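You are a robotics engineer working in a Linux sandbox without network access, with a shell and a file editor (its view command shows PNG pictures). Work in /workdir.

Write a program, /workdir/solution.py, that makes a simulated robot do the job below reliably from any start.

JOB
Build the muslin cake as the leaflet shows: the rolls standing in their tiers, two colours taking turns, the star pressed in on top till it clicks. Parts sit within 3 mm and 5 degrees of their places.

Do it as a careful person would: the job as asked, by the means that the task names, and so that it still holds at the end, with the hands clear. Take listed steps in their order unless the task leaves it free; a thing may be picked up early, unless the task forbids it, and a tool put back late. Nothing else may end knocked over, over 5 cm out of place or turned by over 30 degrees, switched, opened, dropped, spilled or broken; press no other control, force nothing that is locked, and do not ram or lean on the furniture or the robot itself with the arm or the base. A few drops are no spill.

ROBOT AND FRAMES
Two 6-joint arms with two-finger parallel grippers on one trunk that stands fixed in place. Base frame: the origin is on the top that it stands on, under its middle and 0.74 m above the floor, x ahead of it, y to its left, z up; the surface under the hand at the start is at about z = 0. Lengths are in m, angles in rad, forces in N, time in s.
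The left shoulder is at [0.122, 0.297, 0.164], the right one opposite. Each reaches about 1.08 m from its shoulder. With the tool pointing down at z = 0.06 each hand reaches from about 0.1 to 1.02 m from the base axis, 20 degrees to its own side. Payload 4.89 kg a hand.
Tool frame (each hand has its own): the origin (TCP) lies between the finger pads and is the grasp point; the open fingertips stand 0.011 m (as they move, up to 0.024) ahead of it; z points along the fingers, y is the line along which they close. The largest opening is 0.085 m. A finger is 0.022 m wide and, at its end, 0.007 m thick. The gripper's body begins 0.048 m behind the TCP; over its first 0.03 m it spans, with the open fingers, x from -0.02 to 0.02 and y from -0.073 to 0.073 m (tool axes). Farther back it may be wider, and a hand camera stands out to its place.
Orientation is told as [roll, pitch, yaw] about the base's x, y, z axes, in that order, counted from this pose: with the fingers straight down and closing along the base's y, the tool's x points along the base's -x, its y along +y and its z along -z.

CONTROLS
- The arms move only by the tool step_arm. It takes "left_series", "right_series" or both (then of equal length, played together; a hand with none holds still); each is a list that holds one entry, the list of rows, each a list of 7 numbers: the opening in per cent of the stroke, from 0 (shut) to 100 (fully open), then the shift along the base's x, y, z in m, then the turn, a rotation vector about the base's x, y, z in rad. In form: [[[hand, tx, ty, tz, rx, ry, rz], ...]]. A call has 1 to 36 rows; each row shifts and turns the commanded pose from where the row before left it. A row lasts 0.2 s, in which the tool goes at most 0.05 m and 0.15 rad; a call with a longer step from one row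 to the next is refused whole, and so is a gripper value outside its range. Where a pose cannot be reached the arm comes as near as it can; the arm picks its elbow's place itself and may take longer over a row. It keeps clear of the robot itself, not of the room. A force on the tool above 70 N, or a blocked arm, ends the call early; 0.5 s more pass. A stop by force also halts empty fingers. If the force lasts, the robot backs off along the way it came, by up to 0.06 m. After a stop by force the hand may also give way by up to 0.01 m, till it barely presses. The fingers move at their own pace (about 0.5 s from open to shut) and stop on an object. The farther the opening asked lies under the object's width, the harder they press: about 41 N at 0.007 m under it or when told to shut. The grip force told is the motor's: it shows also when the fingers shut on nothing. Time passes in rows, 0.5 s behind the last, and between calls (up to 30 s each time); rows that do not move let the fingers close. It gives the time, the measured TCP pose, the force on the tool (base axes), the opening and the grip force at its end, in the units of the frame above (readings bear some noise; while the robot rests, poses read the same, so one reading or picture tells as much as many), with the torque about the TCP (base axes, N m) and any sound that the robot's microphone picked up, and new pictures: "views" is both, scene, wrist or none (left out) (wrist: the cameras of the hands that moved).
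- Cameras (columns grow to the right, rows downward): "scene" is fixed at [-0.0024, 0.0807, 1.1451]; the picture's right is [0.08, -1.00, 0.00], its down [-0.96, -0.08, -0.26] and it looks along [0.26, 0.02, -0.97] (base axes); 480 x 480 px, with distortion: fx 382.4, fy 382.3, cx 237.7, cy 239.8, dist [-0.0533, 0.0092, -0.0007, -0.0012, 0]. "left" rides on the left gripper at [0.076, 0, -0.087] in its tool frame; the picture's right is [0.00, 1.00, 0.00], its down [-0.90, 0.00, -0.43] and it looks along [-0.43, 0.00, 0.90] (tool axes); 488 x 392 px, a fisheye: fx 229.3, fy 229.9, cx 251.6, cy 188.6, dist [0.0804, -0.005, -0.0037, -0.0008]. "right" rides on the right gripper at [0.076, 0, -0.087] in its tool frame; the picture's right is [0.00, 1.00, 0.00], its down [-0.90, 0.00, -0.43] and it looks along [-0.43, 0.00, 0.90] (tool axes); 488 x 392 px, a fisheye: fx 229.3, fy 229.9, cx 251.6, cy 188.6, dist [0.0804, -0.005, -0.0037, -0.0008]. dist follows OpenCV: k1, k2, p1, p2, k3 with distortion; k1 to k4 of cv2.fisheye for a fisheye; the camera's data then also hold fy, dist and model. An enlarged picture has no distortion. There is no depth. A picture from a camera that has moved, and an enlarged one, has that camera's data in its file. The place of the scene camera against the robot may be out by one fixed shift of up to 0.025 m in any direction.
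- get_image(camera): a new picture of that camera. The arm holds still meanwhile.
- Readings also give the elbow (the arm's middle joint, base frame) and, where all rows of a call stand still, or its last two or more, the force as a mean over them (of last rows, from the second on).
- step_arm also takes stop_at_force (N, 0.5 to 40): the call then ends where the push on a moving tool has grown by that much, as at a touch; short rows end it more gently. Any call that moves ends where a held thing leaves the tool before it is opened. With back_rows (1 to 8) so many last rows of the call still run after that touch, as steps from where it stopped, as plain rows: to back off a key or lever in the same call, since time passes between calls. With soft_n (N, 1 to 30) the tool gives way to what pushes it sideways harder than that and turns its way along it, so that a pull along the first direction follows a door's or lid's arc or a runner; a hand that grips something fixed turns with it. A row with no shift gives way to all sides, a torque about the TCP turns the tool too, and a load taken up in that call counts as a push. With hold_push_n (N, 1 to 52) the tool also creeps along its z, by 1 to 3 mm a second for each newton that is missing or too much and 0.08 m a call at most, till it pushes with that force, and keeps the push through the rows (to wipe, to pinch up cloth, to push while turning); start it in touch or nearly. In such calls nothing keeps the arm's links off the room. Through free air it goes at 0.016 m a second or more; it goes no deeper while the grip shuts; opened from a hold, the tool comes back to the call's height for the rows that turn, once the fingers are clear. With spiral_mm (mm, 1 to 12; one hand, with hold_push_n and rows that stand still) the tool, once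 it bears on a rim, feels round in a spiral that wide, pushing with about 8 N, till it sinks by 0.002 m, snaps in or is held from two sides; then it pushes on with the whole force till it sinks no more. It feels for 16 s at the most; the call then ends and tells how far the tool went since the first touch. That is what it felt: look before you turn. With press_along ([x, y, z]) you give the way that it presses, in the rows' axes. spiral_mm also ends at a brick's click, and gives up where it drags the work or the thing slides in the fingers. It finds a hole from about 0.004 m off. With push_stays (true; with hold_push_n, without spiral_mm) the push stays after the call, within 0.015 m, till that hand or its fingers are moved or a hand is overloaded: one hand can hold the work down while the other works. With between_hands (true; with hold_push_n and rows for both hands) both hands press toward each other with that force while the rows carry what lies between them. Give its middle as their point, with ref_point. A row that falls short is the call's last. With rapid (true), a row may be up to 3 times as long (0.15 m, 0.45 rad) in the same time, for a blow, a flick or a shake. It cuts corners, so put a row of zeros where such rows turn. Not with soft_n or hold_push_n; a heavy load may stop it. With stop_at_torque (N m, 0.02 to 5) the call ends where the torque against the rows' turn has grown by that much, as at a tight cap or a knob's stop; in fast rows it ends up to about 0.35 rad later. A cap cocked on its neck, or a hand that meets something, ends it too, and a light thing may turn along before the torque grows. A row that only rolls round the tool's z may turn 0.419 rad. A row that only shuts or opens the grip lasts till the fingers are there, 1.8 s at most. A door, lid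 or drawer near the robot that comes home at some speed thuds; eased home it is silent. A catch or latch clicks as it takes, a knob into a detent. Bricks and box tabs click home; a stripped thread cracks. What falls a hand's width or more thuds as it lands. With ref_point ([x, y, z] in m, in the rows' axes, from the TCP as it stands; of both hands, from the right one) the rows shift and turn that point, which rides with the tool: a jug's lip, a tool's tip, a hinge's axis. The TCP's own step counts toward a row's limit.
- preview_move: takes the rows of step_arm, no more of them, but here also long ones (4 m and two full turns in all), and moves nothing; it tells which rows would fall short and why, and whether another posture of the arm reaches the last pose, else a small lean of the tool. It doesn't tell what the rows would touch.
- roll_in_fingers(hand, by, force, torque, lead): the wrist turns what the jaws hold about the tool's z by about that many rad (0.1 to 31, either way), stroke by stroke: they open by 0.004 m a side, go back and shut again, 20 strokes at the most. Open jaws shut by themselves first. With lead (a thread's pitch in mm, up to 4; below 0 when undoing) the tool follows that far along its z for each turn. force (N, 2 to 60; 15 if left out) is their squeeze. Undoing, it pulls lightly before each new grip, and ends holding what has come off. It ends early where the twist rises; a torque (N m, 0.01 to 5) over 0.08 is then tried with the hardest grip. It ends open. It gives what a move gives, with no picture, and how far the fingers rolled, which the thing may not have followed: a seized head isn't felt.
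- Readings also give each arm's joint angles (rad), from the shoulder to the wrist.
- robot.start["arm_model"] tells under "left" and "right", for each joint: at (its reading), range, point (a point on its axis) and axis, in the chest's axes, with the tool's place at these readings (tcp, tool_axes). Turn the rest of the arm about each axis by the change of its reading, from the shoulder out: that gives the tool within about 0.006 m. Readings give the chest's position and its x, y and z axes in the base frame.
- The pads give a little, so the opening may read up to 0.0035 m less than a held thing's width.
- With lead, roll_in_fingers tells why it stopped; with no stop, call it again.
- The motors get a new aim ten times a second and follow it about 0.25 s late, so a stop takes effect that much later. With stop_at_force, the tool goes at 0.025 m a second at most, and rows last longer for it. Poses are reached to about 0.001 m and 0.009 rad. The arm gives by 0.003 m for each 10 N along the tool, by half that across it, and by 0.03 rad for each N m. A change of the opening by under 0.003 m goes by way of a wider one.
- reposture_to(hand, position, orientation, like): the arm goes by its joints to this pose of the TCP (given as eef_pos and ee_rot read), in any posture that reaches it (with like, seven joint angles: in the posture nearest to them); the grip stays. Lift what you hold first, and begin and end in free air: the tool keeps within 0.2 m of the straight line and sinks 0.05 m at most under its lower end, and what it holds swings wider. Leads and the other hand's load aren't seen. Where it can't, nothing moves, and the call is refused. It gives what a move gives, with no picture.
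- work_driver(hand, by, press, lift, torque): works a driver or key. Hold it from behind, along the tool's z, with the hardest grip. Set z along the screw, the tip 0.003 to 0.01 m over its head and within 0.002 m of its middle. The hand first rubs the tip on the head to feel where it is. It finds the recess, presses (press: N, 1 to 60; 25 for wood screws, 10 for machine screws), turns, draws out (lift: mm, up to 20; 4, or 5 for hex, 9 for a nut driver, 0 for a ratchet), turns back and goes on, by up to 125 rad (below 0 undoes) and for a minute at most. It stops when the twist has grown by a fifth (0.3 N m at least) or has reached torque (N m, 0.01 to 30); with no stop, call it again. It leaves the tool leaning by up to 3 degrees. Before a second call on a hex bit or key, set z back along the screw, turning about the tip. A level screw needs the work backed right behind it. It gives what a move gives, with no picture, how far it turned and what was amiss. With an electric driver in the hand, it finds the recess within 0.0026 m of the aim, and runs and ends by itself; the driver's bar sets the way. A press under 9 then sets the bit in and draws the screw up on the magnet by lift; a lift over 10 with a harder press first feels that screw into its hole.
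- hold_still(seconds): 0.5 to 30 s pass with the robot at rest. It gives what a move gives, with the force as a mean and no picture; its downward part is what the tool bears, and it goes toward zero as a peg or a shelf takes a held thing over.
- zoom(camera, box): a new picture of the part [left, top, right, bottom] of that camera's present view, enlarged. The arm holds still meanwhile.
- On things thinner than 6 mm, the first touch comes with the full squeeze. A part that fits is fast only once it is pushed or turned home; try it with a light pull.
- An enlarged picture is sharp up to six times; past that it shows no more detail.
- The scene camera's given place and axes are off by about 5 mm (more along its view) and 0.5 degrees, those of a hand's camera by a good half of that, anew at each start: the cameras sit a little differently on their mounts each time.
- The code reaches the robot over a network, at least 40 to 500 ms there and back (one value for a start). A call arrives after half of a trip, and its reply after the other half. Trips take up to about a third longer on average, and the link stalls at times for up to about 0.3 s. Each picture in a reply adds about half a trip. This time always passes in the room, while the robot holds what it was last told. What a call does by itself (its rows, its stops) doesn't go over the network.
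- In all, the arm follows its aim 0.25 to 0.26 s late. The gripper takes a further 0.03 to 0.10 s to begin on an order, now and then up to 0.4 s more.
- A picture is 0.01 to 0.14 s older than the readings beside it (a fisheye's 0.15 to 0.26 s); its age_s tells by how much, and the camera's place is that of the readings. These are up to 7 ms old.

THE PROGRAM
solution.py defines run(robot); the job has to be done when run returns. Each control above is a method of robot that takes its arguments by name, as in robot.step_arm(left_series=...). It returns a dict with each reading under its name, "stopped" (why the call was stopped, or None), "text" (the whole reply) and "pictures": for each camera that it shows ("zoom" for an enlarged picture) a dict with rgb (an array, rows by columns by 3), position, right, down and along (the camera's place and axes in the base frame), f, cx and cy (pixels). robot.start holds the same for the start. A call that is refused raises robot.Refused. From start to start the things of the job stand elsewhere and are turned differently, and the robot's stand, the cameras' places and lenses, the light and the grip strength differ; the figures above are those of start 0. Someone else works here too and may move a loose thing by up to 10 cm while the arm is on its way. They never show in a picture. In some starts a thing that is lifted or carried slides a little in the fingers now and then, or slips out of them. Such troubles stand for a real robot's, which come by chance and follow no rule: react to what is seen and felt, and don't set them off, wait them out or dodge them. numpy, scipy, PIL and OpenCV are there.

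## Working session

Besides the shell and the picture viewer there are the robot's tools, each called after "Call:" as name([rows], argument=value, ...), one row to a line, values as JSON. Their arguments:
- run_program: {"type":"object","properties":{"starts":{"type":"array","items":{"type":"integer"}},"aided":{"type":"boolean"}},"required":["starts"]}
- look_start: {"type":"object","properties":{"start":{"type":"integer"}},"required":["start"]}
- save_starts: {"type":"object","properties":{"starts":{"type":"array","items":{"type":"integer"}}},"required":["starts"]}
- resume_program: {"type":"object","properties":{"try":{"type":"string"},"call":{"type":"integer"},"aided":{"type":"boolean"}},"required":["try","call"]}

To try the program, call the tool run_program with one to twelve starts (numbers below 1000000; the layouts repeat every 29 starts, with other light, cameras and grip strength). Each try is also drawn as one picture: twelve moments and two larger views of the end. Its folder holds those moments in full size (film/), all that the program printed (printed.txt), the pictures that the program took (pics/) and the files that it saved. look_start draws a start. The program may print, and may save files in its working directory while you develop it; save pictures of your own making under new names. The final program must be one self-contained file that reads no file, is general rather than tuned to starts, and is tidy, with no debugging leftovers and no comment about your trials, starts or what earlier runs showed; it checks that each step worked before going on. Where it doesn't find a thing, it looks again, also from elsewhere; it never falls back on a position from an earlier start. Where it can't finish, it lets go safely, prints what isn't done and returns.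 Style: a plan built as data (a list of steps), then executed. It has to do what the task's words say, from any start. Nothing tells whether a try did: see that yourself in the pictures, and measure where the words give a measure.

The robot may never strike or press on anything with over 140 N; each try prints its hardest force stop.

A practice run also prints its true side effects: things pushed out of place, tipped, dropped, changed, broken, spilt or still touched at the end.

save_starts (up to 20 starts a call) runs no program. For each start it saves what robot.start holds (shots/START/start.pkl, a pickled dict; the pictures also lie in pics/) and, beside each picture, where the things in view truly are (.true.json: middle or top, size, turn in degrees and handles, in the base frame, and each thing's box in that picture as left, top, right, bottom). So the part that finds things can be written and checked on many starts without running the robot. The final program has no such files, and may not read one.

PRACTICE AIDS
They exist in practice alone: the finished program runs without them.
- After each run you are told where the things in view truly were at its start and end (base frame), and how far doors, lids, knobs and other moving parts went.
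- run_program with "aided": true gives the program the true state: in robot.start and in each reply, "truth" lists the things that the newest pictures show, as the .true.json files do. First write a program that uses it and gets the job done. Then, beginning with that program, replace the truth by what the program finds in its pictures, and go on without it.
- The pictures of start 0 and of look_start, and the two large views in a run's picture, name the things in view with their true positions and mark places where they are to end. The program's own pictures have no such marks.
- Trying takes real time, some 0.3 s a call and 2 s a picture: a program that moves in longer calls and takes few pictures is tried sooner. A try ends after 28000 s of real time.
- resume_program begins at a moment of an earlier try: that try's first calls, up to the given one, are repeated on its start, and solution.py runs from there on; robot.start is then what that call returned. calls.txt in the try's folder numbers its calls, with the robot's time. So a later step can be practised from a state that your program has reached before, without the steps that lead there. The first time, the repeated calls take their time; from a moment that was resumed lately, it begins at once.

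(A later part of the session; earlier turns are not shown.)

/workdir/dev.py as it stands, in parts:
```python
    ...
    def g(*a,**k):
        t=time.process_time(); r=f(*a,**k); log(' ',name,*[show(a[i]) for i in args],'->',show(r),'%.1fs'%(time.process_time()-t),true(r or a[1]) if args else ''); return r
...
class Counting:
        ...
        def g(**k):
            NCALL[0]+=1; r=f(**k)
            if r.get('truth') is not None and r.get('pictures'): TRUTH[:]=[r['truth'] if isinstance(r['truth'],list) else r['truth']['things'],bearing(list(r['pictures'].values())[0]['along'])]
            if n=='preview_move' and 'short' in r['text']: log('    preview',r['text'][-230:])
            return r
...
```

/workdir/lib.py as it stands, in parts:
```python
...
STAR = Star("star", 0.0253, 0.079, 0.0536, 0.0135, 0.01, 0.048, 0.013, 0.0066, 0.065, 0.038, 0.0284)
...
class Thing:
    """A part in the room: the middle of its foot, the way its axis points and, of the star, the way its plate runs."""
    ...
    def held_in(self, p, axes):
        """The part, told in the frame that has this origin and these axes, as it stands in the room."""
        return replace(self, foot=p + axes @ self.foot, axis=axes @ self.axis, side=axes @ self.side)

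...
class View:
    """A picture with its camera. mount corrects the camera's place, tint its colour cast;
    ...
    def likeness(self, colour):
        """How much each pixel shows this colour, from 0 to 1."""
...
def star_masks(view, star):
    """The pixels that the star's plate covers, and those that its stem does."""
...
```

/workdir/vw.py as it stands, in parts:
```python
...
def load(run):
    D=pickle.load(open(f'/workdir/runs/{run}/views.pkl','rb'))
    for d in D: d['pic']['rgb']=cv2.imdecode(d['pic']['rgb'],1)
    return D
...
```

Call:
run_program(starts=[87,88,89,90,91,92])

```text
start 87: the program ran to its end; ended at 1399 s after 711 calls; force stops 0; side effects: none; picture: runs/033_start87/film.png
truly, at the start (base frame, m): cake board middle [0.186, 0.093, 0.059], turned -16.0 degrees; rolled muslin middle [0.345, 0.318, 0.038], turned -23.0 degrees; rolled muslin middle [0.343, 0.42, 0.038], turned -41.0 degrees; rolled muslin middle [0.461, 0.068, 0.038], turned -128.0 degrees; rolled muslin middle [0.37, 0.553, 0.038], turned 33.0 degrees; rolled muslin middle [0.165, 0.381, 0.038], turned 91.0 degrees; rolled muslin middle [0.345, 0.165, 0.038], turned 171.0 degrees; wide cake tier middle [0.503, 0.311, 0.04], turned -86.0 degrees; rolled face cloth middle [0.141, -0.077, 0.029], turned -113.0 degrees; rolled face cloth middle [0.249, -0.127, 0.029], turned 33.0 degrees; rolled face cloth middle [0.326, -0.187, 0.029], turned 165.0 degrees; rolled face cloth middle [0.169, -0.149, 0.029], turned 67.0 degrees; rolled face cloth middle [0.212, -0.326, 0.029], turned 123.0 degrees; rolled face cloth middle [0.351, 0.099, 0.029], turned -47.0 degrees; narrow cake tier middle [0.485, -0.043, 0.025], turned 51.0 degrees; rolled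 sock middle [0.351, -0.104, 0.022], turned -43.0 degrees
truly, at the end (base frame, m): cake board middle [0.186, 0.093, 0.059], turned -16.0 degrees; rolled muslin middle [0.141, 0.092, 0.062], turned -25.0 degrees; rolled muslin middle [0.232, 0.094, 0.062], turned -45.0 degrees; rolled muslin middle [0.208, 0.054, 0.062], turned -135.0 degrees; rolled muslin middle [0.163, 0.132, 0.062], turned 34.0 degrees; rolled muslin middle [0.208, 0.132, 0.062], turned 88.0 degrees; rolled muslin middle [0.164, 0.054, 0.062], turned 168.0 degrees; wide cake tier middle [0.186, 0.093, 0.141], turned -83.0 degrees; rolled face cloth middle [0.151, 0.092, 0.134], turned -118.0 degrees; rolled face cloth middle [0.219, 0.093, 0.134], turned 30.0 degrees; rolled face cloth middle [0.203, 0.064, 0.134], turned 162.0 degrees; rolled face cloth middle [0.169, 0.123, 0.134], turned 64.0 degrees; rolled face cloth middle [0.202, 0.122, 0.134], turned 120.0 degrees; rolled face cloth middle [0.168, 0.063, 0.134], turned -50.0 degrees; narrow cake tier middle [0.186, 0.092, 0.189], turned 51.0 degrees; rolled sock middle [0.205, 0.078, 0.19], turned -37.0 degrees
stand muslin 1 (blue) in the board: the blue muslin is not where it was
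The cake is built.

start 88: the program ran to its end; ended at 1061 s after 702 calls; force stops 0; side effects: none; picture: runs/033_start88/film.png
truly, at the start (base frame, m): cake board middle [0.408, 0.482, 0.059], turned 177.0 degrees; rolled muslin middle [0.323, 0.671, 0.038], turned -68.0 degrees; rolled muslin middle [0.249, 0.636, 0.038], turned 76.0 degrees; rolled muslin middle [0.058, 0.599, 0.038], turned -120.0 degrees; rolled muslin middle [0.348, 0.777, 0.038], turned -74.0 degrees; rolled muslin middle [0.355, 0.916, 0.038], turned -20.0 degrees; rolled muslin middle [0.079, 0.814, 0.038], turned -106.0 degrees; wide cake tier middle [0.45, 0.723, 0.04], turned -91.0 degrees; rolled face cloth middle [0.344, 0.06, 0.029], turned 83.0 degrees; rolled face cloth middle [0.252, 0.152, 0.029], turned -59.0 degrees; rolled face cloth middle [0.157, 0.289, 0.029], turned 135.0 degrees; rolled face cloth middle [0.257, 0.515, 0.029], turned -15.0 degrees; rolled face cloth middle [0.148, 0.172, 0.029], turned 10.0 degrees; rolled face cloth middle [0.519, 0.142, 0.029], turned -142.0 degrees; narrow cake tier middle [0.432, 0.282, 0.025], turned -94.0 degrees; rolled sock middle [0.267, 0.007, 0.022], turned 162.0 degrees
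truly, at the end (base frame, m): cake board middle [0.408, 0.482, 0.059], turned 177.0 degrees; rolled muslin middle [0.363, 0.482, 0.062], turned -71.0 degrees; rolled muslin middle [0.387, 0.442, 0.062], turned 73.0 degrees; rolled muslin middle [0.432, 0.52, 0.062], turned -125.0 degrees; rolled muslin middle [0.454, 0.482, 0.062], turned -77.0 degrees; rolled muslin middle [0.431, 0.442, 0.062], turned 23.0 degrees; rolled muslin middle [0.385, 0.52, 0.062], turned -106.0 degrees; wide cake tier middle [0.408, 0.482, 0.141], turned -91.0 degrees; rolled face cloth middle [0.426, 0.453, 0.134], turned 80.0 degrees; rolled face cloth middle [0.391, 0.512, 0.134], turned -58.0 degrees; rolled face cloth middle [0.425, 0.512, 0.134], turned 101.0 degrees; rolled face cloth middle [0.393, 0.452, 0.134], turned -18.0 degrees; rolled face cloth middle [0.374, 0.483, 0.134], turned 8.0 degrees; rolled face cloth middle [0.443, 0.483, 0.134], turned -144.0 degrees; narrow cake tier middle [0.408, 0.482, 0.189], turned -94.0 degrees; rolled sock middle [0.428, 0.496, 0.19], turned 164.0 degrees
The cake is built.

start 89: the program ran to its end; ended at 1298 s after 690 calls; force stops 0; side effects: none; picture: runs/033_start89/film.png
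truly, at the start (base frame, m): cake board middle [0.32, -0.03, 0.059], turned -90.0 degrees; rolled muslin middle [0.293, 0.356, 0.038], turned -51.0 degrees; rolled muslin middle [0.076, 0.154, 0.038], turned -71.0 degrees; rolled muslin middle [0.34, 0.26, 0.038], turned -80.0 degrees; rolled muslin middle [0.221, 0.118, 0.038], turned -35.0 degrees; rolled muslin middle [0.256, 0.247, 0.038], turned -116.0 degrees; rolled muslin middle [0.479, -0.029, 0.038], turned 157.0 degrees; wide cake tier middle [0.443, 0.202, 0.04], turned -88.0 degrees; rolled face cloth middle [0.169, -0.048, 0.029], turned 15.0 degrees; rolled face cloth middle [0.25, -0.268, 0.029], turned 155.0 degrees; rolled face cloth middle [0.115, -0.183, 0.029], turned -43.0 degrees; rolled face cloth middle [0.31, -0.189, 0.029], turned -23.0 degrees; rolled face cloth middle [0.431, -0.242, 0.029], turned -57.0 degrees; rolled face cloth middle [0.379, -0.161, 0.029], turned -86.0 degrees; narrow cake tier middle [0.531, -0.354, 0.025], turned 4.0 degrees; rolled sock middle [0.313, -0.349, 0.022], turned 12.0 degrees
truly, at the end (base frame, m): cake board middle [0.32, -0.03, 0.059], turned -90.0 degrees; rolled muslin middle [0.343, 0.009, 0.062], turned -54.0 degrees; rolled muslin middle [0.299, 0.009, 0.062], turned -56.0 degrees; rolled muslin middle [0.343, -0.07, 0.062], turned -83.0 degrees; rolled muslin middle [0.366, -0.03, 0.062], turned -38.0 degrees; rolled muslin middle [0.275, -0.03, 0.062], turned -119.0 degrees; rolled muslin middle [0.297, -0.069, 0.062], turned 154.0 degrees; wide cake tier middle [0.32, -0.031, 0.141], turned -87.0 degrees; rolled face cloth middle [0.287, -0.031, 0.134], turned 13.0 degrees; rolled face cloth middle [0.305, 0.0, 0.134], turned 137.0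 degrees; rolled face cloth middle [0.337, -0.001, 0.134], turned -45.0 degrees; rolled face cloth middle [0.355, -0.031, 0.134], turned -25.0 degrees; rolled face cloth middle [0.338, -0.06, 0.134], turned -60.0 degrees; rolled face cloth middle [0.304, -0.061, 0.134], turned -73.0 degrees; narrow cake tier middle [0.32, -0.031, 0.189], turned 4.0 degrees; rolled sock middle [0.339, -0.044, 0.19], turned 18.0 degrees
stand face cloth 6 (green) in the wide tier: the green face cloth is not where it was
The cake is built.

start 90: the program ran to its end; ended at 1074 s after 697 calls; force stops 0; side effects: none; picture: runs/033_start90/film.png
truly, at the start (base frame, m): cake board middle [0.32, 0.07, 0.059], turned -90.0 degrees; rolled muslin middle [0.279, 0.523, 0.038], turned -73.0 degrees; rolled muslin middle [0.285, 0.294, 0.038], turned -43.0 degrees; rolled muslin middle [0.161, 0.163, 0.038], turned -178.0 degrees; rolled muslin middle [0.309, 0.43, 0.038], turned 55.0 degrees; rolled muslin middle [0.482, 0.198, 0.038], turned -34.0 degrees; rolled muslin middle [0.204, 0.367, 0.038], turned -174.0 degrees; wide cake tier middle [0.414, 0.313, 0.04], turned 178.0 degrees; rolled face cloth middle [0.349, 0.218, 0.029], turned 94.0 degrees; rolled face cloth middle [0.31, -0.14, 0.029], turned -18.0 degrees; rolled face cloth middle [0.386, -0.245, 0.029], turned -154.0 degrees; rolled face cloth middle [0.515, 0.08, 0.029], turned -116.0 degrees; rolled face cloth middle [0.481, -0.069, 0.029], turned 51.0 degrees; rolled face cloth middle [0.22, -0.078, 0.029], turned 56.0 degrees; narrow cake tier middle [0.191, -0.25, 0.025], turned -116.0 degrees; rolled sock middle [0.405, -0.317, 0.022], turned 35.0 degrees
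truly, at the end (base frame, m): cake board middle [0.32, 0.07, 0.059], turned -90.0 degrees; rolled muslin middle [0.345, 0.108, 0.062], turned -76.0 degrees; rolled muslin middle [0.298, 0.031, 0.062], turned -46.0 degrees; rolled muslin middle [0.275, 0.069, 0.062], turned 179.0 degrees; rolled muslin middle [0.365, 0.069, 0.062], turned 52.0 degrees; rolled muslin middle [0.342, 0.03, 0.062], turned -44.0 degrees; rolled muslin middle [0.297, 0.109, 0.062], turned -142.0 degrees; wide cake tier middle [0.32, 0.07, 0.141], turned 177.0 degrees; rolled face cloth middle [0.284, 0.07, 0.134], turned 91.0 degrees; rolled face cloth middle [0.302, 0.1, 0.134], turned -3.0 degrees; rolled face cloth middle [0.336, 0.1, 0.134], turned -153.0 degrees; rolled face cloth middle [0.353, 0.071, 0.134], turned -119.0 degrees; rolled face cloth middle [0.336, 0.041, 0.134], turned 48.0 degrees; rolled face cloth middle [0.303, 0.041, 0.134], turned 53.0 degrees; narrow cake tier middle [0.319, 0.071, 0.189], turned -115.0 degrees; rolled sock middle [0.339, 0.058, 0.19], turned 42.0 degrees
stand muslin 5 (blue) in the board: there is no free spot for the blue muslin
stand muslin 5 (blue) in the board: there is no free spot for the blue muslin
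The cake is built.

start 91: the program ran to its end; ended at 1127 s after 662 calls; force stops 0; side effects: none; picture: runs/033_start91/film.png
truly, at the start (base frame, m): cake board middle [0.284, -0.05, 0.059], turned -88.0 degrees; rolled muslin middle [0.089, 0.095, 0.038], turned -152.0 degrees; rolled muslin middle [0.305, 0.229, 0.038], turned 171.0 degrees; rolled muslin middle [0.52, 0.311, 0.038], turned 127.0 degrees; rolled muslin middle [0.031, 0.177, 0.038], turned 41.0 degrees; rolled muslin middle [0.236, 0.402, 0.038], turned -87.0 degrees; rolled muslin middle [0.283, 0.141, 0.038], turned 3.0 degrees; wide cake tier middle [0.42, 0.158, 0.04], turned -91.0 degrees; rolled face cloth middle [0.41, -0.358, 0.029], turned 26.0 degrees; rolled face cloth middle [0.038, -0.227, 0.029], turned 173.0 degrees; rolled face cloth middle [0.114, -0.116, 0.029], turned -43.0 degrees; rolled face cloth middle [0.48, -0.434, 0.029], turned 19.0 degrees; rolled face cloth middle [0.2, -0.26, 0.029], turned -72.0 degrees; rolled face cloth middle [0.328, -0.475, 0.029], turned 85.0 degrees; narrow cake tier middle [0.415, -0.239, 0.025], turned 1.0 degrees; rolled sock middle [0.318, -0.26, 0.022], turned 22.0 degrees
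truly, at the end (base frame, m): cake board middle [0.285, -0.051, 0.059], turned -87.0 degrees; rolled muslin middle [0.24, -0.051, 0.062], turned -155.0 degrees; rolled muslin middle [0.329, -0.051, 0.062], turned 168.0 degrees; rolled muslin middle [0.263, -0.012, 0.062], turned 41.0 degrees; rolled muslin middle [0.308, -0.012, 0.062], turned -165.0 degrees; rolled muslin middle [0.262, -0.089, 0.062], turned 0.0 degrees; wide cake tier middle [0.285, -0.05, 0.141], turned -91.0 degrees; rolled face cloth middle [0.302, -0.021, 0.134], turned 23.0 degrees; rolled face cloth middle [0.268, -0.079, 0.134], turned -174.0 degrees; rolled face cloth middle [0.251, -0.05, 0.134], turned -46.0 degrees; rolled face cloth middle [0.268, -0.021, 0.134], turned 18.0 degrees; rolled face cloth middle [0.302, -0.079, 0.134], turned -69.0 degrees; rolled face cloth middle [0.319, -0.049, 0.134], turned 81.0 degrees; narrow cake tier middle [0.285, -0.049, 0.189], turned 2.0 degrees; rolled sock middle [0.304, -0.064, 0.19], turned 28.0 degrees; rolled sock middle [0.278, -0.073, 0.19], turned 89.0 degrees
The cake is built.

start 92: the program ran to its end; ended at 1516 s after 969 calls; force stops 0; side effects: none; picture: runs/033_start92/film.png
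truly, at the start (base frame, m): cake board middle [0.174, -0.105, 0.059], turned 92.0 degrees; rolled muslin middle [0.503, -0.035, 0.038], turned -39.0 degrees; rolled muslin middle [0.287, 0.133, 0.038], turned 103.0 degrees; rolled muslin middle [0.237, 0.217, 0.038], turned 175.0 degrees; rolled muslin middle [0.297, 0.397, 0.038], turned 2.0 degrees; rolled muslin middle [0.217, 0.36, 0.038], turned 119.0 degrees; rolled muslin middle [0.236, 0.285, 0.038], turned 168.0 degrees; wide cake tier middle [0.475, 0.209, 0.04], turned -90.0 degrees; rolled face cloth middle [0.149, 0.041, 0.029], turned 114.0 degrees; rolled face cloth middle [0.354, -0.26, 0.029], turned -125.0 degrees; rolled face cloth middle [0.242, -0.31, 0.029], turned -48.0 degrees; rolled face cloth middle [0.389, -0.053, 0.029], turned 144.0 degrees; rolled face cloth middle [0.405, -0.198, 0.029], turned -170.0 degrees; narrow cake tier middle [0.483, -0.237, 0.025], turned -92.0 degrees; rolled sock middle [0.306, -0.403, 0.022], turned 109.0 degrees; rolled sock middle [0.353, -0.403, 0.022], turned -98.0 degrees
truly, at the end (base frame, m): cake board middle [0.174, -0.104, 0.059], turned 92.0 degrees; rolled muslin middle [0.197, -0.143, 0.062], turned -44.0 degrees; rolled muslin middle [0.151, -0.142, 0.062], turned 98.0 degrees; rolled muslin middle [0.128, -0.103, 0.062], turned 155.0 degrees; rolled muslin middle [0.152, -0.065, 0.062], turned 0.0 degrees; rolled muslin middle [0.196, -0.065, 0.062], turned -4.0 degrees; rolled muslin middle [0.219, -0.105, 0.062], turned 150.0 degrees; wide cake tier middle [0.174, -0.104, 0.141], turned -89.0 degrees; rolled face cloth middle [0.139, -0.106, 0.134], turned 112.0 degrees; rolled face cloth middle [0.208, -0.104, 0.134], turned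 -127.0 degrees; rolled face cloth middle [0.19, -0.075, 0.134], turned -97.0 degrees; rolled face cloth middle [0.158, -0.134, 0.134], turned 144.0 degrees; rolled face cloth middle [0.191, -0.133, 0.134], turned 61.0 degrees; rolled face cloth middle [0.157, -0.074, 0.134], turned -169.0 degrees; narrow cake tier middle [0.173, -0.104, 0.189], turned -89.0 degrees; rolled sock middle [0.15, -0.105, 0.19], turned 109.0 degrees
stand muslin 1 (blue) in the board: the blue muslin does not show in its place
stand muslin 5 (blue) in the board: the cake is not where it was
stand muslin 5 (blue) in the board: the cake is not where it was
press the star in: the star has shifted in the fingers
press the star in: the star has shifted in the fingers
press the star in: the star has shifted in the fingers
press the star in: the star has shifted in the fingers
press the star in: the star has shifted in the fingers
press the star in: the star has shifted in the fingers
Not done: press the star in; take the hands clear
```

```bash
cd /workdir; cat q.sh; echo; grep -n "== press the star" -A70 runs/033_start92/log.txt | cut -c1-190 | grep -v "  mv .* r " | head -90
```

```text
#!/bin/sh
# q.sh RUN PATTERN N : compact log after a pattern
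awk -v p="$2" 'index($0,p){f=1} f' runs/$1/log.txt | grep -v ' mv \| pic \|preview\|fit_tray .*-> None\|fit_lying_roll.*-> None\|fit_roll.*-> None' | sed 's/ [0-9.]*s *$//' | cut -c1-${4:-190} | head -$3

1245:== press the star in clock 1031.4 1258.8 cpu 105 wall 987
1246-  choose -> (<star [311.3, 31.3, 0.4] ax[0.0, 0.0] s0.95>, M(11.1,right,park[181.9, 843.6, 420.0],P([311.3, 31.3, 65.6],4.24,0.00),(4.71, 0.0))) 0.2s 
1248-    pic 801 right zoom
1249-  fit_star <star [311.3, 31.3, 0.4] ax[0.0, 0.0] s0.95> -> <star [307.8, 33.5, 0.4] ax[0.0, 0.0] s0.90> 0.6s 
1257-    pic 810 right zoom
1258-  fit_tray <narrow tier [168.2, -103.4, 164.0] ax[0.0, 0.0] s0.00> -> <narrow tier [169.4, -102.5, 164.0] ax[0.0, 0.0] s0.85> 0.1s 
1259-    pic 811 right zoom
1260-  fit_shifted_star <star [168.6, -184.0, 250.0] ax[-0.1, 0.1] s0.95> -> None 0.4s 
1261-!! SETBACK ('the star has shifted in the fingers',)
1262-    pic 812 right zoom
1263-  fit_tray <narrow tier [169.4, -102.5, 164.0] ax[0.0, 0.0] s0.00> -> <narrow tier [169.1, -102.3, 164.0] ax[0.0, 0.0] s0.78> 0.1s 
1264-    pic 813 right zoom
1265-  fit_shifted_star <star [168.6, -184.0, 250.0] ax[-0.1, 0.1] s0.95> -> None 0.3s 
1266-!! SETBACK ('the star has shifted in the fingers',)
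1272-  choose -> (<star [340.0, -120.0, 0.0] ax[0.0, -0.0] s0.95>, M(12.0,right,park[181.9, 843.6, 420.0],P([340.0, -120.0, 65.2],4.71,0.00),(4.71, 0.0))) 0.1s 
1273-    pic 821 right zoom
1274-  fit_star <star [340.0, -120.0, 0.0] ax[0.0, -0.0] s0.95> -> <star [335.0, -120.6, 0.0] ax[-0.0, -0.0] s0.91> 0.4s 
1282-    pic 830 right zoom
1283-  fit_tray <narrow tier [169.1, -102.3, 164.0] ax[0.0, 0.0] s0.00> -> <narrow tier [168.8, -103.0, 164.0] ax[0.0, 0.0] s0.87> 0.1s 
1284-    pic 831 right zoom
1285-  fit_shifted_star <star [169.1, -181.7, 249.7] ax[0.0, -0.1] s0.95> -> None 0.3s 
1286-!! SETBACK ('the star has shifted in the fingers',)
1292-  choose -> (<star [340.0, -120.0, 0.0] ax[-0.0, 0.0] s0.95>, M(12.0,right,park[181.9, 843.6, 420.0],P([340.0, -120.0, 65.2],4.71,0.00),(4.71, 0.0))) 0.1s 
1293-    pic 839 right zoom
1294-  fit_star <star [340.0, -120.0, 0.0] ax[-0.0, 0.0] s0.95> -> <star [335.9, -120.0, 0.0] ax[-0.0, 0.0] s0.90> 0.4s 
1301-    pic 847 right zoom
1302-  fit_tray <narrow tier [168.8, -103.0, 164.0] ax[0.0, 0.0] s0.00> -> <narrow tier [168.9, -102.4, 164.0] ax[0.0, 0.0] s0.68> 0.1s 
1303-    pic 848 right zoom
1304-  fit_shifted_star <star [168.7, -182.1, 251.6] ax[0.1, -0.0] s0.95> -> None 0.3s 
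1305-!! SETBACK ('the star has shifted in the fingers',)
1312-    mv 858 l 13 P([40.6, 784.8, 370.0],0.50,0.35) err [-1.3, -0.9, -2.6] [-8, -8, 5] F [0.4, 0.4, -0.7] w 24.8    
1313-    pic 859 left wide
1314-    mv 861 l 7 P([40.6, 784.8, 370.0],0.50,-0.30) err [-2.1, -0.1, -2.1] [-1, -5, -2] F [0.3, 0.2, 0.6] w 24.8    
1315-    pic 862 left wide
```

```bash
cd /workdir && cat dp.py vw.py; grep -n "SETBACK\|fit_shifted_star" runs/033_start92/log.txt | cut -c1-200
```

```text
# dp.py RUN:pattern:nth ... -> first wide picture after that log line, side by side
import sys,re,vw,cv2,numpy as np
ims=[]
for a in sys.argv[1:]:
    run,pat,n=a.split(':'); t=open(f'runs/{run}/log.txt').read(); t=t[t.index(pat):]
    c=int(re.findall(r'pic (\d+)',t)[int(n)]); d=[d for d in vw.load(run) if d['call']==c][0]
    im=d['pic']['rgb'][:,:,::-1].copy()
    im=cv2.resize(im[20:240,134:354] if d['pic'].get('model')=='fisheye' else im,(330,330),interpolation=cv2.INTER_CUBIC); cv2.putText(im,f'{run[-2:]}/{c}',(5,22),0,.7,(0,0,255),2); ims.append(im)
n=min(4,len(ims)); ims+=[ims[0]*0]*(-len(ims)%n)
cv2.imwrite('pics/a.png',np.vstack([np.hstack(ims[i:i+n]) for i in range(0,len(ims),n)]))
import pickle,sys,numpy as np,cv2
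def load(run):
    D=pickle.load(open(f'/workdir/runs/{run}/views.pkl','rb'))
    for d in D: d['pic']['rgb']=cv2.imdecode(d['pic']['rgb'],1)
    return D
if __name__=='__main__':
    D={d['call']:d for d in load(sys.argv[1])}; ims=[]
    for c in sys.argv[3:]:
        im=D[int(c)]['pic']['rgb'][:,:,::-1].copy(); im=cv2.copyMakeBorder(im,0,488-im.shape[0],0,0,0); cv2.putText(im,c,(5,25),0,.8,(0,0,255),2); ims.append(im)
    n=min(4,len(ims)); ims+=[ims[0]*0]*(-len(ims)%n); o=np.vstack([np.hstack(ims[i:i+n]) for i in range(0,len(ims),n)]); s=float(sys.argv[2])
    cv2.imwrite('/workdir/pics/a.png',cv2.resize(o,None,fx=s,fy=s,interpolation=cv2.INTER_AREA))
237:!! SETBACK ('the blue muslin does not show in its place', array([ 0.1283588 , -0.10066597,  0.024     ]))
370:!! SETBACK ('the cake is not where it was', array([ 0.17427523, -0.10291151,  0.        ]))
537:!! SETBACK ('the cake is not where it was', array([ 0.17427523, -0.10291151,  0.        ]))
1260:  fit_shifted_star <star [168.6, -184.0, 250.0] ax[-0.1, 0.1] s0.95> -> None 0.4s 
1261:!! SETBACK ('the star has shifted in the fingers',)
1265:  fit_shifted_star <star [168.6, -184.0, 250.0] ax[-0.1, 0.1] s0.95> -> None 0.3s 
1266:!! SETBACK ('the star has shifted in the fingers',)
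1285:  fit_shifted_star <star [169.1, -181.7, 249.7] ax[0.0, -0.1] s0.95> -> None 0.3s 
1286:!! SETBACK ('the star has shifted in the fingers',)
1304:  fit_shifted_star <star [168.7, -182.1, 251.6] ax[0.1, -0.0] s0.95> -> None 0.3s 
1305:!! SETBACK ('the star has shifted in the fingers',)
1373:  fit_shifted_star <star [167.1, -182.5, 252.0] ax[0.2, 0.0] s0.95> -> None 0.3s 
1374:!! SETBACK ('the star has shifted in the fingers',)
1394:  fit_shifted_star <star [169.7, -182.0, 250.2] ax[0.0, 0.0] s0.95> -> None 0.4s 
1395:!! SETBACK ('the star has shifted in the fingers',)
```

```bash
cd /workdir && cat > t_s92.py <<'EOF'
import vw,cv2,numpy as np,lib
from lib import *
D={d['call']:d for d in vw.load('033_start92')}
ims=[]
for c in (801,810,811,831):
    d=D[c]; v=View(d['pic'],d['mount'],d['tint']); im=d['pic']['rgb'][:,:,::-1].copy()
    print(c,d['tint'],d['mount'])
    if c in(811,831):
        n,col,foot,axis=d['load']; st=Thing(STAR,'gold',foot,axis,side=np.array([1.,0,0])).held_in(d['p'],d['axes'])
        pl,stem=star_masks(v,st); g=v.likeness('gold'); a,s=v.chroma
        print('gold in plate',g[pl].mean(),'hue',np.percentile(a[pl],[10,25,50,75,90]),'strength',np.percentile(s[pl],[10,25,50,75,90]))
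        ims.append(im); im2=cv2.cvtColor((g*255).astype(np.uint8),cv2.COLOR_GRAY2BGR)
        for m,k in((pl,(0,0,255)),(stem,(0,255,0))): cv2.drawContours(im2,cv2.findContours(m.astype(np.uint8),1,1)[0],-1,k,1)
        ims.append(im2)
    else: ims.append(im)
cv2.imwrite('pics/a.png',cv2.resize(np.vstack([np.hstack(ims[:3]),np.hstack(ims[3:])]),None,fx=.8,fy=.8))
EOF
python3 t_s92.py
```

```text
801 [0.98340249 1.0075643  1.00875657] [0. 0. 0. 0. 0. 0.]
810 [0.98340249 1.0075643  1.00875657] [0. 0. 0. 0. 0. 0.]
811 [0.98340249 1.0075643  1.00875657] [0. 0. 0. 0. 0. 0.]
gold in plate 0.539579 hue [0.50186348 0.9620977  1.26818585 1.32075834 1.34408748] strength [0.03300755 0.07668526 0.59920496 0.82799757 0.89559966]
831 [0.98340249 1.0075643  1.00875657] [0. 0. 0. 0. 0. 0.]
gold in plate 0.49633616 hue [0.48337871 0.83321995 1.25627363 1.31610954 1.3433615 ] strength [0.0276868  0.05988271 0.56768525 0.82303733 0.88858372]
```

View /workdir/pics/a.png

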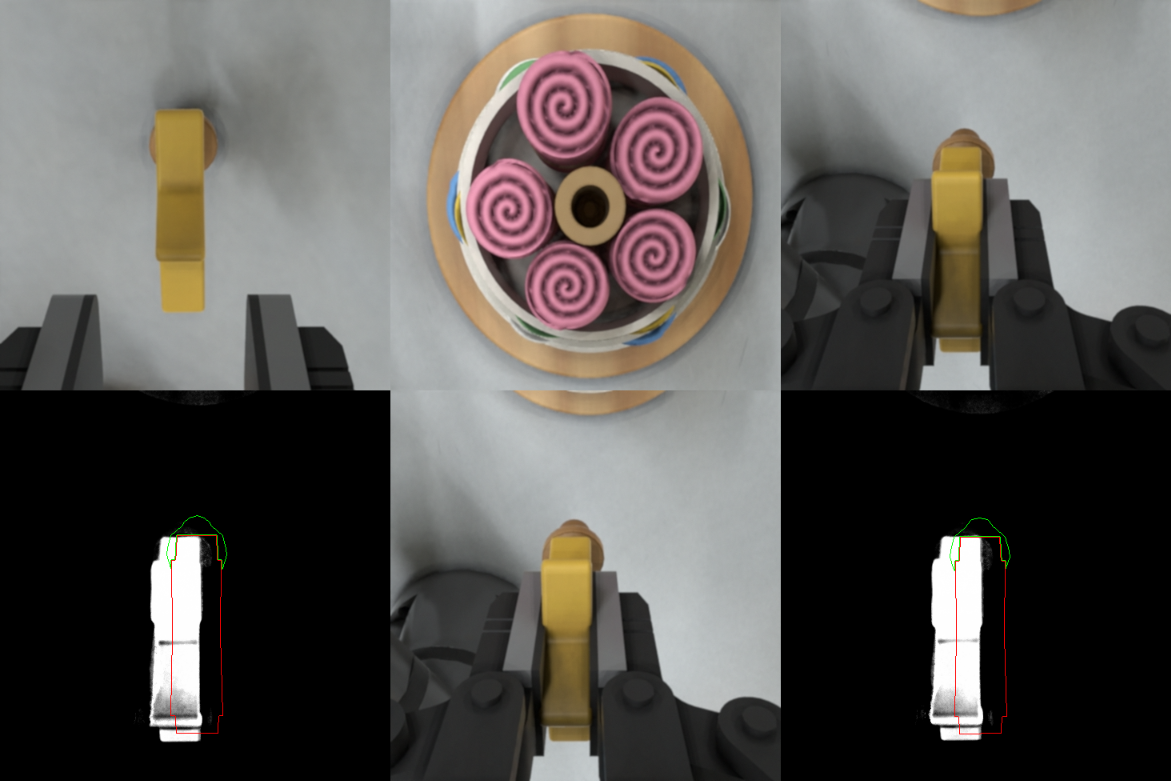

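```bash
cd /workdir && grep -n "fit_mount" runs/033_start*/log.txt | cut -c1-210; ./q.sh 033_start92 "== find the board" 50 200
```

```text
runs/033_start87/log.txt:77:  fit_mount <board [185.0, 95.0, 0.0] ax[0.0, 0.0] s1.27> -> ([0.5, 2.0, -1.0, -0.4, -1.3, 2.9], 0.3247892416859418) 1.0s 
runs/033_start87/log.txt:94:  fit_mount <board [185.0, 95.0, 0.0] ax[0.0, 0.0] s1.27> -> ([-1.5, -0.8, 1.0, 0.1, 0.5, 4.1], 0.4446505718820496) 0.9s 
runs/033_start88/log.txt:70:  fit_mount <wide tier [455.0, 722.5, 0.0] ax[0.0, 0.0] s0.99> -> ([-0.4, -3.3, 9.6, -2.1, 6.3, -1.1], 0.409888810252786) 1.0s 
runs/033_start88/log.txt:87:  fit_mount <narrow tier [435.0, 285.0, 0.0] ax[0.0, 0.0] s0.70> -> ([-0.8, -2.6, 2.4, 0.8, 1.8, 2.5], 0.7191836615959551) 1.1s 
runs/033_start89/log.txt:76:  fit_mount <board [320.0, -30.0, 0.0] ax[0.0, 0.0] s1.16> -> ([-1.2, 2.1, 6.7, 2.2, 0.4, 0.9], 0.25743673115645216) 0.9s 
runs/033_start89/log.txt:93:  fit_mount <board [320.0, -30.0, 0.0] ax[0.0, 0.0] s1.16> -> ([0.9, 2.6, -1.9, 3.6, -1.2, 2.7], 0.42003632239236505) 0.9s 
runs/033_start90/log.txt:72:  fit_mount <board [320.0, 72.5, 0.0] ax[0.0, 0.0] s1.21> -> ([0.6, -0.4, -1.7, 1.8, -0.6, -0.1], 0.5141593989068045) 1.0s 
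runs/033_start90/log.txt:89:  fit_mount <board [320.0, 72.5, 0.0] ax[0.0, 0.0] s1.21> -> ([-2.2, -1.6, -3.0, 4.5, 3.2, -1.4], 0.5148590635306576) 1.0s 
runs/033_start91/log.txt:84:  fit_mount <board [285.0, -50.0, 0.0] ax[0.0, 0.0] s1.12> -> ([-0.5, -3.0, 3.2, 1.6, 0.7, 2.2], 0.2506399605183911) 0.8s 
runs/033_start91/log.txt:101:  fit_mount <board [285.0, -50.0, 0.0] ax[0.0, 0.0] s1.12> -> ([2.8, -1.2, 1.2, 1.7, 4.3, 3.1], 0.4161789541830626) 0.9s 
runs/033_start92/log.txt:72:  fit_mount <board [172.5, -102.5, 0.0] ax[0.0, 0.0] s1.13> -> ([0.4, -0.4, -2.6, -2.1, 0.7, -3.5], 0.3474911002987725) 1.0s 
runs/033_start92/log.txt:77:  fit_mount <narrow tier [482.5, -235.0, 0.0] ax[0.0, 0.0] s0.52> -> ([0.0, 0.0, 0.0, 0.0, 0.0, 0.0], inf) 0.1s 
runs/033_start92/log.txt:78:  fit_mount <wide tier [472.5, 210.0, 0.0] ax[0.0, 0.0] s1.24> -> ([0.0, 0.0, 0.0, 0.0, 0.0, 0.0], inf) 0.0s 
runs/033_start92/log.txt:79:  fit_mount <board [172.5, -102.5, 0.0] ax[0.0, 0.0] s1.13> -> ([0.0, 0.0, 0.0, 0.0, 0.0, 0.0], inf) 0.0s 
== find the board and the parts clock 30.2 32.5 cpu 7 wall 36
  fit_tray <board [172.5, -102.5, 0.0] ax[0.0, 0.0] s1.13> -> <board [174.5, -103.4, -2.2] ax[-0.0, 0.1] s1.00>
  fit_tray <board [172.5, -102.5, 0.0] ax[0.0, 0.0] s1.13> -> <board [173.6, -105.7, -2.3] ax[-0.2, 0.1] s1.00>
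  fit_tray <board [172.5, -102.5, 0.0] ax[0.0, 0.0] s1.13> -> <board [172.9, -103.9, -2.2] ax[0.2, -0.1] s1.00>
  fit_tray <board [172.5, -102.5, 0.0] ax[0.0, 0.0] s1.13> -> <board [175.7, -104.7, -2.7] ax[-0.2, -0.1] s1.00>
  fit_tray <board [172.5, -102.5, 0.0] ax[0.0, 0.0] s1.13> -> <board [173.3, -104.6, -2.4] ax[0.1, 0.2] s1.00>
  fit_mount <board [172.5, -102.5, 0.0] ax[0.0, 0.0] s1.13> -> ([0.4, -0.4, -2.6, -2.1, 0.7, -3.5], 0.3474911002987725)
  fit_tray <narrow tier [482.5, -235.0, 0.0] ax[0.0, 0.0] s0.52> -> <narrow tier [478.7, -237.0, 3.1] ax[-0.3, -0.1] s1.00>
  fit_mount <narrow tier [482.5, -235.0, 0.0] ax[0.0, 0.0] s0.52> -> ([0.0, 0.0, 0.0, 0.0, 0.0, 0.0], inf)
  fit_mount <wide tier [472.5, 210.0, 0.0] ax[0.0, 0.0] s1.24> -> ([0.0, 0.0, 0.0, 0.0, 0.0, 0.0], inf)
  fit_mount <board [172.5, -102.5, 0.0] ax[0.0, 0.0] s1.13> -> ([0.0, 0.0, 0.0, 0.0, 0.0, 0.0], inf)
  fit_roll <yellow face cloth [150.0, 45.0, 0.0] ax[0.0, 0.0] s0.75> -> <yellow face cloth [149.0, 41.7, 0.0] ax[0.0, 0.0] s0.91>
  fit_roll <white muslin [287.5, 135.0, 0.0] ax[0.0, 0.0] s0.69> -> <white muslin [287.5, 134.0, 0.0] ax[0.0, 0.0] s0.88>
  fit_tray <narrow tier [482.5, -235.0, 0.0] ax[0.0, 0.0] s0.66> -> <narrow tier [482.8, -236.8, 0.0] ax[0.0, 0.0] s1.00>
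  fit_roll <white muslin [300.0, 397.5, 0.0] ax[0.0, 0.0] s0.64> -> <white muslin [296.9, 398.1, 0.0] ax[0.0, 0.0] s0.87>
  fit_star <star [110.0, -272.5, 0.0] ax[0.0, 0.0] s0.60> -> None
  fit_star <star [310.0, 32.5, 0.0] ax[0.0, 0.0] s0.58> -> <star [311.3, 31.3, 0.4] ax[0.0, 0.0] s0.95>
  fit_roll <green face cloth [352.5, -260.0, 0.0] ax[0.0, 0.0] s0.55> -> <green face cloth [353.5, -260.1, 0.0] ax[0.0, 0.0] s0.95>
  fit_roll <green face cloth [402.5, -197.5, 0.0] ax[0.0, 0.0] s0.54> -> <green face cloth [405.3, -196.4, 0.0] ax[0.0, 0.0] s0.91>
  fit_roll <white muslin [232.5, 287.5, 0.0] ax[0.0, 0.0] s0.53> -> <white muslin [235.6, 286.1, 0.0] ax[0.0, 0.0] s0.88>
  fit_roll <yellow face cloth [242.5, -310.0, 0.0] ax[0.0, 0.0] s0.53> -> <yellow face cloth [238.0, -311.4, 0.0] ax[0.0, 0.0] s0.94>
  fit_roll <yellow face cloth [110.0, -270.0, 0.0] ax[0.0, 0.0] s0.50> -> <yellow face cloth [110.6, -279.2, 0.0] ax[0.0, 0.0] s0.93>
loose
   <wide tier [475.0, 210.0, 0.0] ax[0.0, 0.0] s1.38>
   <blue muslin [237.5, 217.5, 0.0] ax[0.0, 0.0] s0.85>
   <blue muslin [220.0, 360.0, 0.0] ax[0.0, 0.0] s0.83>
   <blue muslin [500.0, -32.5, 0.0] ax[0.0, 0.0] s0.68>
   <green face cloth [387.5, -50.0, 0.0] ax[0.0, 0.0] s0.67>
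   <pink sock [352.5, -405.0, 0.0] ax[0.0, 0.0] s0.63>
   <pink sock [147.5, -500.0, 0.0] ax[0.0, 0.0] s0.62>
   <pink sock [555.0, -385.0, 0.0] ax[0.0, 0.0] s0.59>
   <pink sock [212.5, -502.5, 0.0] ax[0.0, 0.0] s0.58>
   <pink sock [305.0, -405.0, 0.0] ax[0.0, 0.0] s0.57>
   <yellow face cloth [149.0, 41.7, 0.0] ax[0.0, 0.0] s0.91>
   <white muslin [287.5, 134.0, 0.0] ax[0.0, 0.0] s0.88>
   <narrow tier [482.8, -236.8, 0.0] ax[0.0, 0.0] s1.00>
   <white muslin [296.9, 398.1, 0.0] ax[0.0, 0.0] s0.87>
   <star [311.3, 31.3, 0.4] ax[0.0, 0.0] s0.95>
   <green face cloth [353.5, -260.1, 0.0] ax[0.0, 0.0] s0.95>
   <green face cloth [405.3, -196.4, 0.0] ax[0.0, 0.0] s0.91>
   <white muslin [235.6, 286.1, 0.0] ax[0.0, 0.0] s0.88>
   <yellow face cloth [238.0, -311.4, 0.0] ax[0.0, 0.0] s0.94>
   <yellow face cloth [110.6, -279.2, 0.0] ax[0.0, 0.0] s0.93>
   <board [172.5, -102.5, 0.0] ax[0.0, 0.0] s1.23>
leaflets [array([ 0.57      , -0.056     ,  0.23813708]), array([ 0.535     , -0.972     ,  0.18293171])] 680
== choose where the rings begin clock 246.0 254.9 cpu 46 wall 223
phase 3.141592653589793
loose
   <wide tier [475.0, 210.0, 0.0] ax[0.0, 0.0] s1.38>
   <blue muslin [237.5, 217.5, 0.0] ax[0.0, 0.0] s0.85>
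```

```bash
cd /workdir && awk '/== find the board/{f=1} f' runs/033_start92/log.txt | grep -n "pic \|fit_mount\|fit_tray\| mv " | sed -n 44,110p | cut -c1-150
```

```text
45:    pic 92 left zoom
46:    mv 94 l 14 P([278.4, -41.4, 137.3],0.52,0.80) err [-0.6, -0.4, -0.4] [-2, -2, -1] F [-0.3, 0.5, -1.1] w 85.1    
47:    pic 95 left zoom
48:  fit_tray <board [172.5, -102.5, 0.0] ax[0.0, 0.0] s1.13> -> <board [174.5, -103.4, -2.2] ax[-0.0, 0.1] s1.00> 0.1s 
49:  fit_tray <board [172.5, -102.5, 0.0] ax[0.0, 0.0] s1.13> -> <board [173.6, -105.7, -2.3] ax[-0.2, 0.1] s1.00> 0.1s 
50:  fit_tray <board [172.5, -102.5, 0.0] ax[0.0, 0.0] s1.13> -> <board [172.9, -103.9, -2.2] ax[0.2, -0.1] s1.00> 0.2s 
51:  fit_tray <board [172.5, -102.5, 0.0] ax[0.0, 0.0] s1.13> -> <board [175.7, -104.7, -2.7] ax[-0.2, -0.1] s1.00> 0.2s 
52:  fit_tray <board [172.5, -102.5, 0.0] ax[0.0, 0.0] s1.13> -> <board [173.3, -104.6, -2.4] ax[0.1, 0.2] s1.00> 0.2s 
53:  fit_mount <board [172.5, -102.5, 0.0] ax[0.0, 0.0] s1.13> -> ([0.4, -0.4, -2.6, -2.1, 0.7, -3.5], 0.3474911002987725) 1.0s 
54:    mv 97 l 36 P([181.9, 843.6, 420.0],1.60,0.00) err [-0.5, 0.7, 1.7] [-2, 0, -5] F [-0.2, 0.3, -0.1] w 85.1    
55:    mv 99 r 25 P([421.4, -340.9, 137.3],4.19,0.80) err [0.7, -0.5, -0.5] [-2, 1, 5] F [-0.4, 0.8, 0.8] w 85.2    
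56:    pic 100 right zoom
57:  fit_tray <narrow tier [482.5, -235.0, 0.0] ax[0.0, 0.0] s0.52> -> <narrow tier [478.7, -237.0, 3.1] ax[-0.3, -0.1] s1.00> 0.1s 
58:  fit_mount <narrow tier [482.5, -235.0, 0.0] ax[0.0, 0.0] s0.52> -> ([0.0, 0.0, 0.0, 0.0, 0.0, 0.0], inf) 0.1s 
59:  fit_mount <wide tier [472.5, 210.0, 0.0] ax[0.0, 0.0] s1.24> -> ([0.0, 0.0, 0.0, 0.0, 0.0, 0.0], inf) 0.0s 
60:  fit_mount <board [172.5, -102.5, 0.0] ax[0.0, 0.0] s1.13> -> ([0.0, 0.0, 0.0, 0.0, 0.0, 0.0], inf) 0.0s 
61:    mv 102 r 25 P([181.9, -843.8, 420.0],-1.60,0.00) err [-1.4, 0.5, -0.4] [2, -4, 3] F [-0.2, -0.6, 0.3] w 85.2    
62:    mv 104 l 33 P([150.0, 77.3, 201.3],1.57,0.10) err [-0.5, 0.5, 0.1] [2, 2, -2] F [0.5, -0.2, -0.9] w 85.1    
63:    pic 105 left zoom
65:    mv 107 l 7 P([287.5, 167.3, 218.3],1.57,0.10) err [-1.4, 0.8, 1.1] [1, 4, -2] F [0.7, 0.8, 0.0] w 85.1    
66:    pic 108 left zoom
68:    mv 110 l 14 P([482.5, -202.7, 193.3],1.57,0.10) err [-0.6, -0.6, 0.1] [2, 2, -2] F [-1.2, 0.4, 0.3] w 85.1    
69:    pic 111 left zoom
70:  fit_tray <narrow tier [482.5, -235.0, 0.0] ax[0.0, 0.0] s0.66> -> <narrow tier [482.8, -236.8, 0.0] ax[0.0, 0.0] s1.00> 0.1s 
71:    mv 113 l 20 P([300.0, 429.8, 218.3],1.57,0.10) err [-1.6, -0.5, -0.2] [0, 0, -2] F [0.4, 0.1, -0.8] w 85.1    
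72:    pic 114 left zoom
74:    mv 116 l 25 P([101.9, -267.8, 181.7],5.76,-0.25) err [-1.6, 0.0, -0.1] [0, -1, 2] F [0.5, 0.7, 1.2] w 85.1    
75:    pic 117 left zoom
76:    mv 119 l 13 P([114.7, -264.4, 181.7],-2.09,-0.25) err [-1.8, -0.6, 0.1] [0, 0, -4] F [-0.2, -0.5, -0.1] w 85.1    
77:    pic 120 left zoom
79:    mv 122 l 17 P([300.7, 32.5, 181.7],-0.00,-0.25) err [0.0, -0.9, -0.0] [-3, 4, 1] F [-0.4, 0.3, -0.7] w 85.1    
80:    pic 123 left zoom
81:    mv 125 l 25 P([319.3, 32.5, 181.7],-3.14,-0.25) err [-2.2, -1.0, -0.3] [-2, -2, 0] F [0.1, 0.4, 0.1] w 85.1    
82:    pic 126 left zoom
84:    mv 128 l 10 P([320.2, -260.0, 201.3],-3.14,0.10) err [-1.0, -1.6, 0.8] [0, 3, 4] F [0.1, -0.1, 0.0] w 85.1    
85:    pic 129 left zoom
87:    mv 131 l 4 P([370.2, -197.5, 201.3],-3.14,0.10) err [0.3, -1.3, 0.8] [-2, 4, 3] F [-0.3, 0.1, 0.2] w 85.1    
88:    pic 132 left zoom
90:    mv 134 l 16 P([204.6, 271.4, 218.3],-2.62,0.10) err [-2.6, -2.5, -0.0] [-1, -4, 0] F [-1.0, 0.1, 0.1] w 85.1    
91:    pic 135 left zoom
93:    mv 138 l 41 P([181.9, 843.6, 420.0],1.60,0.00) err [0.9, 1.9, 0.3] [3, 0, -3] F [0.1, -0.4, 0.1] w 85.1    
94:    mv 140 r 25 P([258.6, -337.9, 201.3],5.24,0.10) err [0.5, -0.4, 0.5] [0, 0, 0] F [-0.8, 0.9, 0.3] w 85.2    
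95:    pic 141 right zoom
97:    mv 143 r 11 P([189.4, -270.0, 181.6],0.00,0.45) err [-0.4, 0.6, -0.8] [2, 6, -1] F [-0.4, -0.6, 0.2] w 85.2    
98:    pic 144 right zoom
124:    mv 146 r 28 P([181.9, -843.8, 420.0],-1.60,0.00) err [0.3, 1.3, -1.0] [0, 2, 5] F [-1.0, -0.7, 0.0] w 85.2    
175:    mv 150 r 50 P([234.7, 214.7, 129.2],3.93,0.00) err [-0.8, 0.8, -2.8] [1, -1, 7] F [-0.2, -0.9, -0.3] w 57.9    
176:    pic 151 right zoom
178:    mv 152 r 3 P([230.8, 217.0, 103.2],-2.36,0.00) err [-0.9, 1.1, -1.3] [3, -3, 5] F [-0.1, 0.2, -0.7] w 57.9    
179:    mv 153 r 1 P([231.6, 216.0, 103.2],-2.36,0.00) err [0.2, 1.2, -1.1] [3, -3, 5] F [0.1, -0.2, 0.0] w 57.9    
180:    mv 154 r 1 P([230.9, 215.9, 103.2],-2.36,0.00) err [0.3, 0.2, -1.2] [3, -3, 5] F [0.0, 0.0, 0.5] w 57.9    
181:    mv 155 r 1 P([230.7, 216.4, 103.2],-2.36,0.00) err [-0.4, 0.2, -1.0] [3, -3, 5] F [0.3, 0.0, -0.1] w 57.9    
182:    mv 156 r 8 P([230.7, 216.4, 72.6],-2.36,0.00) err [-0.1, 1.3, -0.5] [3, -3, 5] F [-0.6, -0.3, 0.1] w 57.9  stop_at_force   
183:    mv 157 r 1 P([230.7, 216.4, 72.6],-2.36,0.00) err [-0.1, 1.3, -0.5] [4, -1, 5] F [0.5, 0.0, -0.1] w 44.4    
184:    mv 158 r 3 P([230.7, 216.4, 84.6],-2.36,0.00) err [-0.3, 0.3, -0.0] [3, -3, 5] F [-0.4, -0.5, -0.3] w 44.4 G23   
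185:    mv 159 r 5 P([230.8, 217.0, 141.2],-2.36,0.00) err [-0.5, 1.0, -1.6] [-4, 1, 5] F [0.2, -0.8, -0.3] w 44.4 G23   
186:    mv 161 r 15 P([115.9, -131.6, 226.1],3.62,0.00) err [-0.3, 0.0, -1.9] [-4, -2, 10] F [-0.1, 0.4, 0.0] w 44.4 G22   
187:    pic 162 right zoom
188:  fit_tray <board [172.5, -102.5, 0.0] ax[0.0, 0.0] s1.23> -> <board [173.8, -100.5, 0.0] ax[0.0, 0.0] s0.56> 0.1s 
189:    pic 163 right zoom
196:    mv 164 r 4 P([128.0, -107.4, 204.8],-2.67,0.00) err [-0.3, 0.1, -1.0] [-2, -1, 10] F [0.7, 0.0, 0.1] w 44.4 G23   
197:    mv 165 r 8 P([125.5, -107.4, 177.3],-2.67,0.00) err [-0.9, 1.0, -0.8] [-2, -1, 10] F [-0.9, 0.2, -0.6] w 44.4 G23 stop_at_force   
198:    mv 166 r 1 P([126.4, -108.2, 177.3],-2.67,0.00) err [-1.0, 1.3, -1.3] [-2, -1, 10] F [-0.3, 0.3, -0.4] w 44.4 G22   
199:    mv 167 r 17 P([126.4, -108.2, 133.1],-2.67,0.00) err [-1.0, 1.0, -1.9] [-2, -1, 10] F [0.5, -0.4, 0.1] w 44.4 G22 stop_at_force soft_n   
200:    mv 168 r 1 P([128.6, -107.4, 129.8],-2.67,0.00) err [-2.5, 0.1, 1.4] [-2, 4, 3] F [-0.1, 0.5, -0.7] w 44.4 G23 stop_at_force stopped in row 1 
201:    mv 169 r 15 P([126.1, -107.3, 92.8],-2.66,0.00) err [-0.2, -0.5, 3.3] [0, 0, 0] F [-1.0, -0.2, 0.7] w 44.4 G22 stop_at_force soft_n stopped in
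202:    mv 170 r 3 P([125.9, -107.8, 92.8],-2.66,0.00) err [0.0, 0.1, 3.3] [0, 0, 0] F [1.1, -0.4, 0.2] w 44.4 G22 stop_at_force soft_n stopped in row
```

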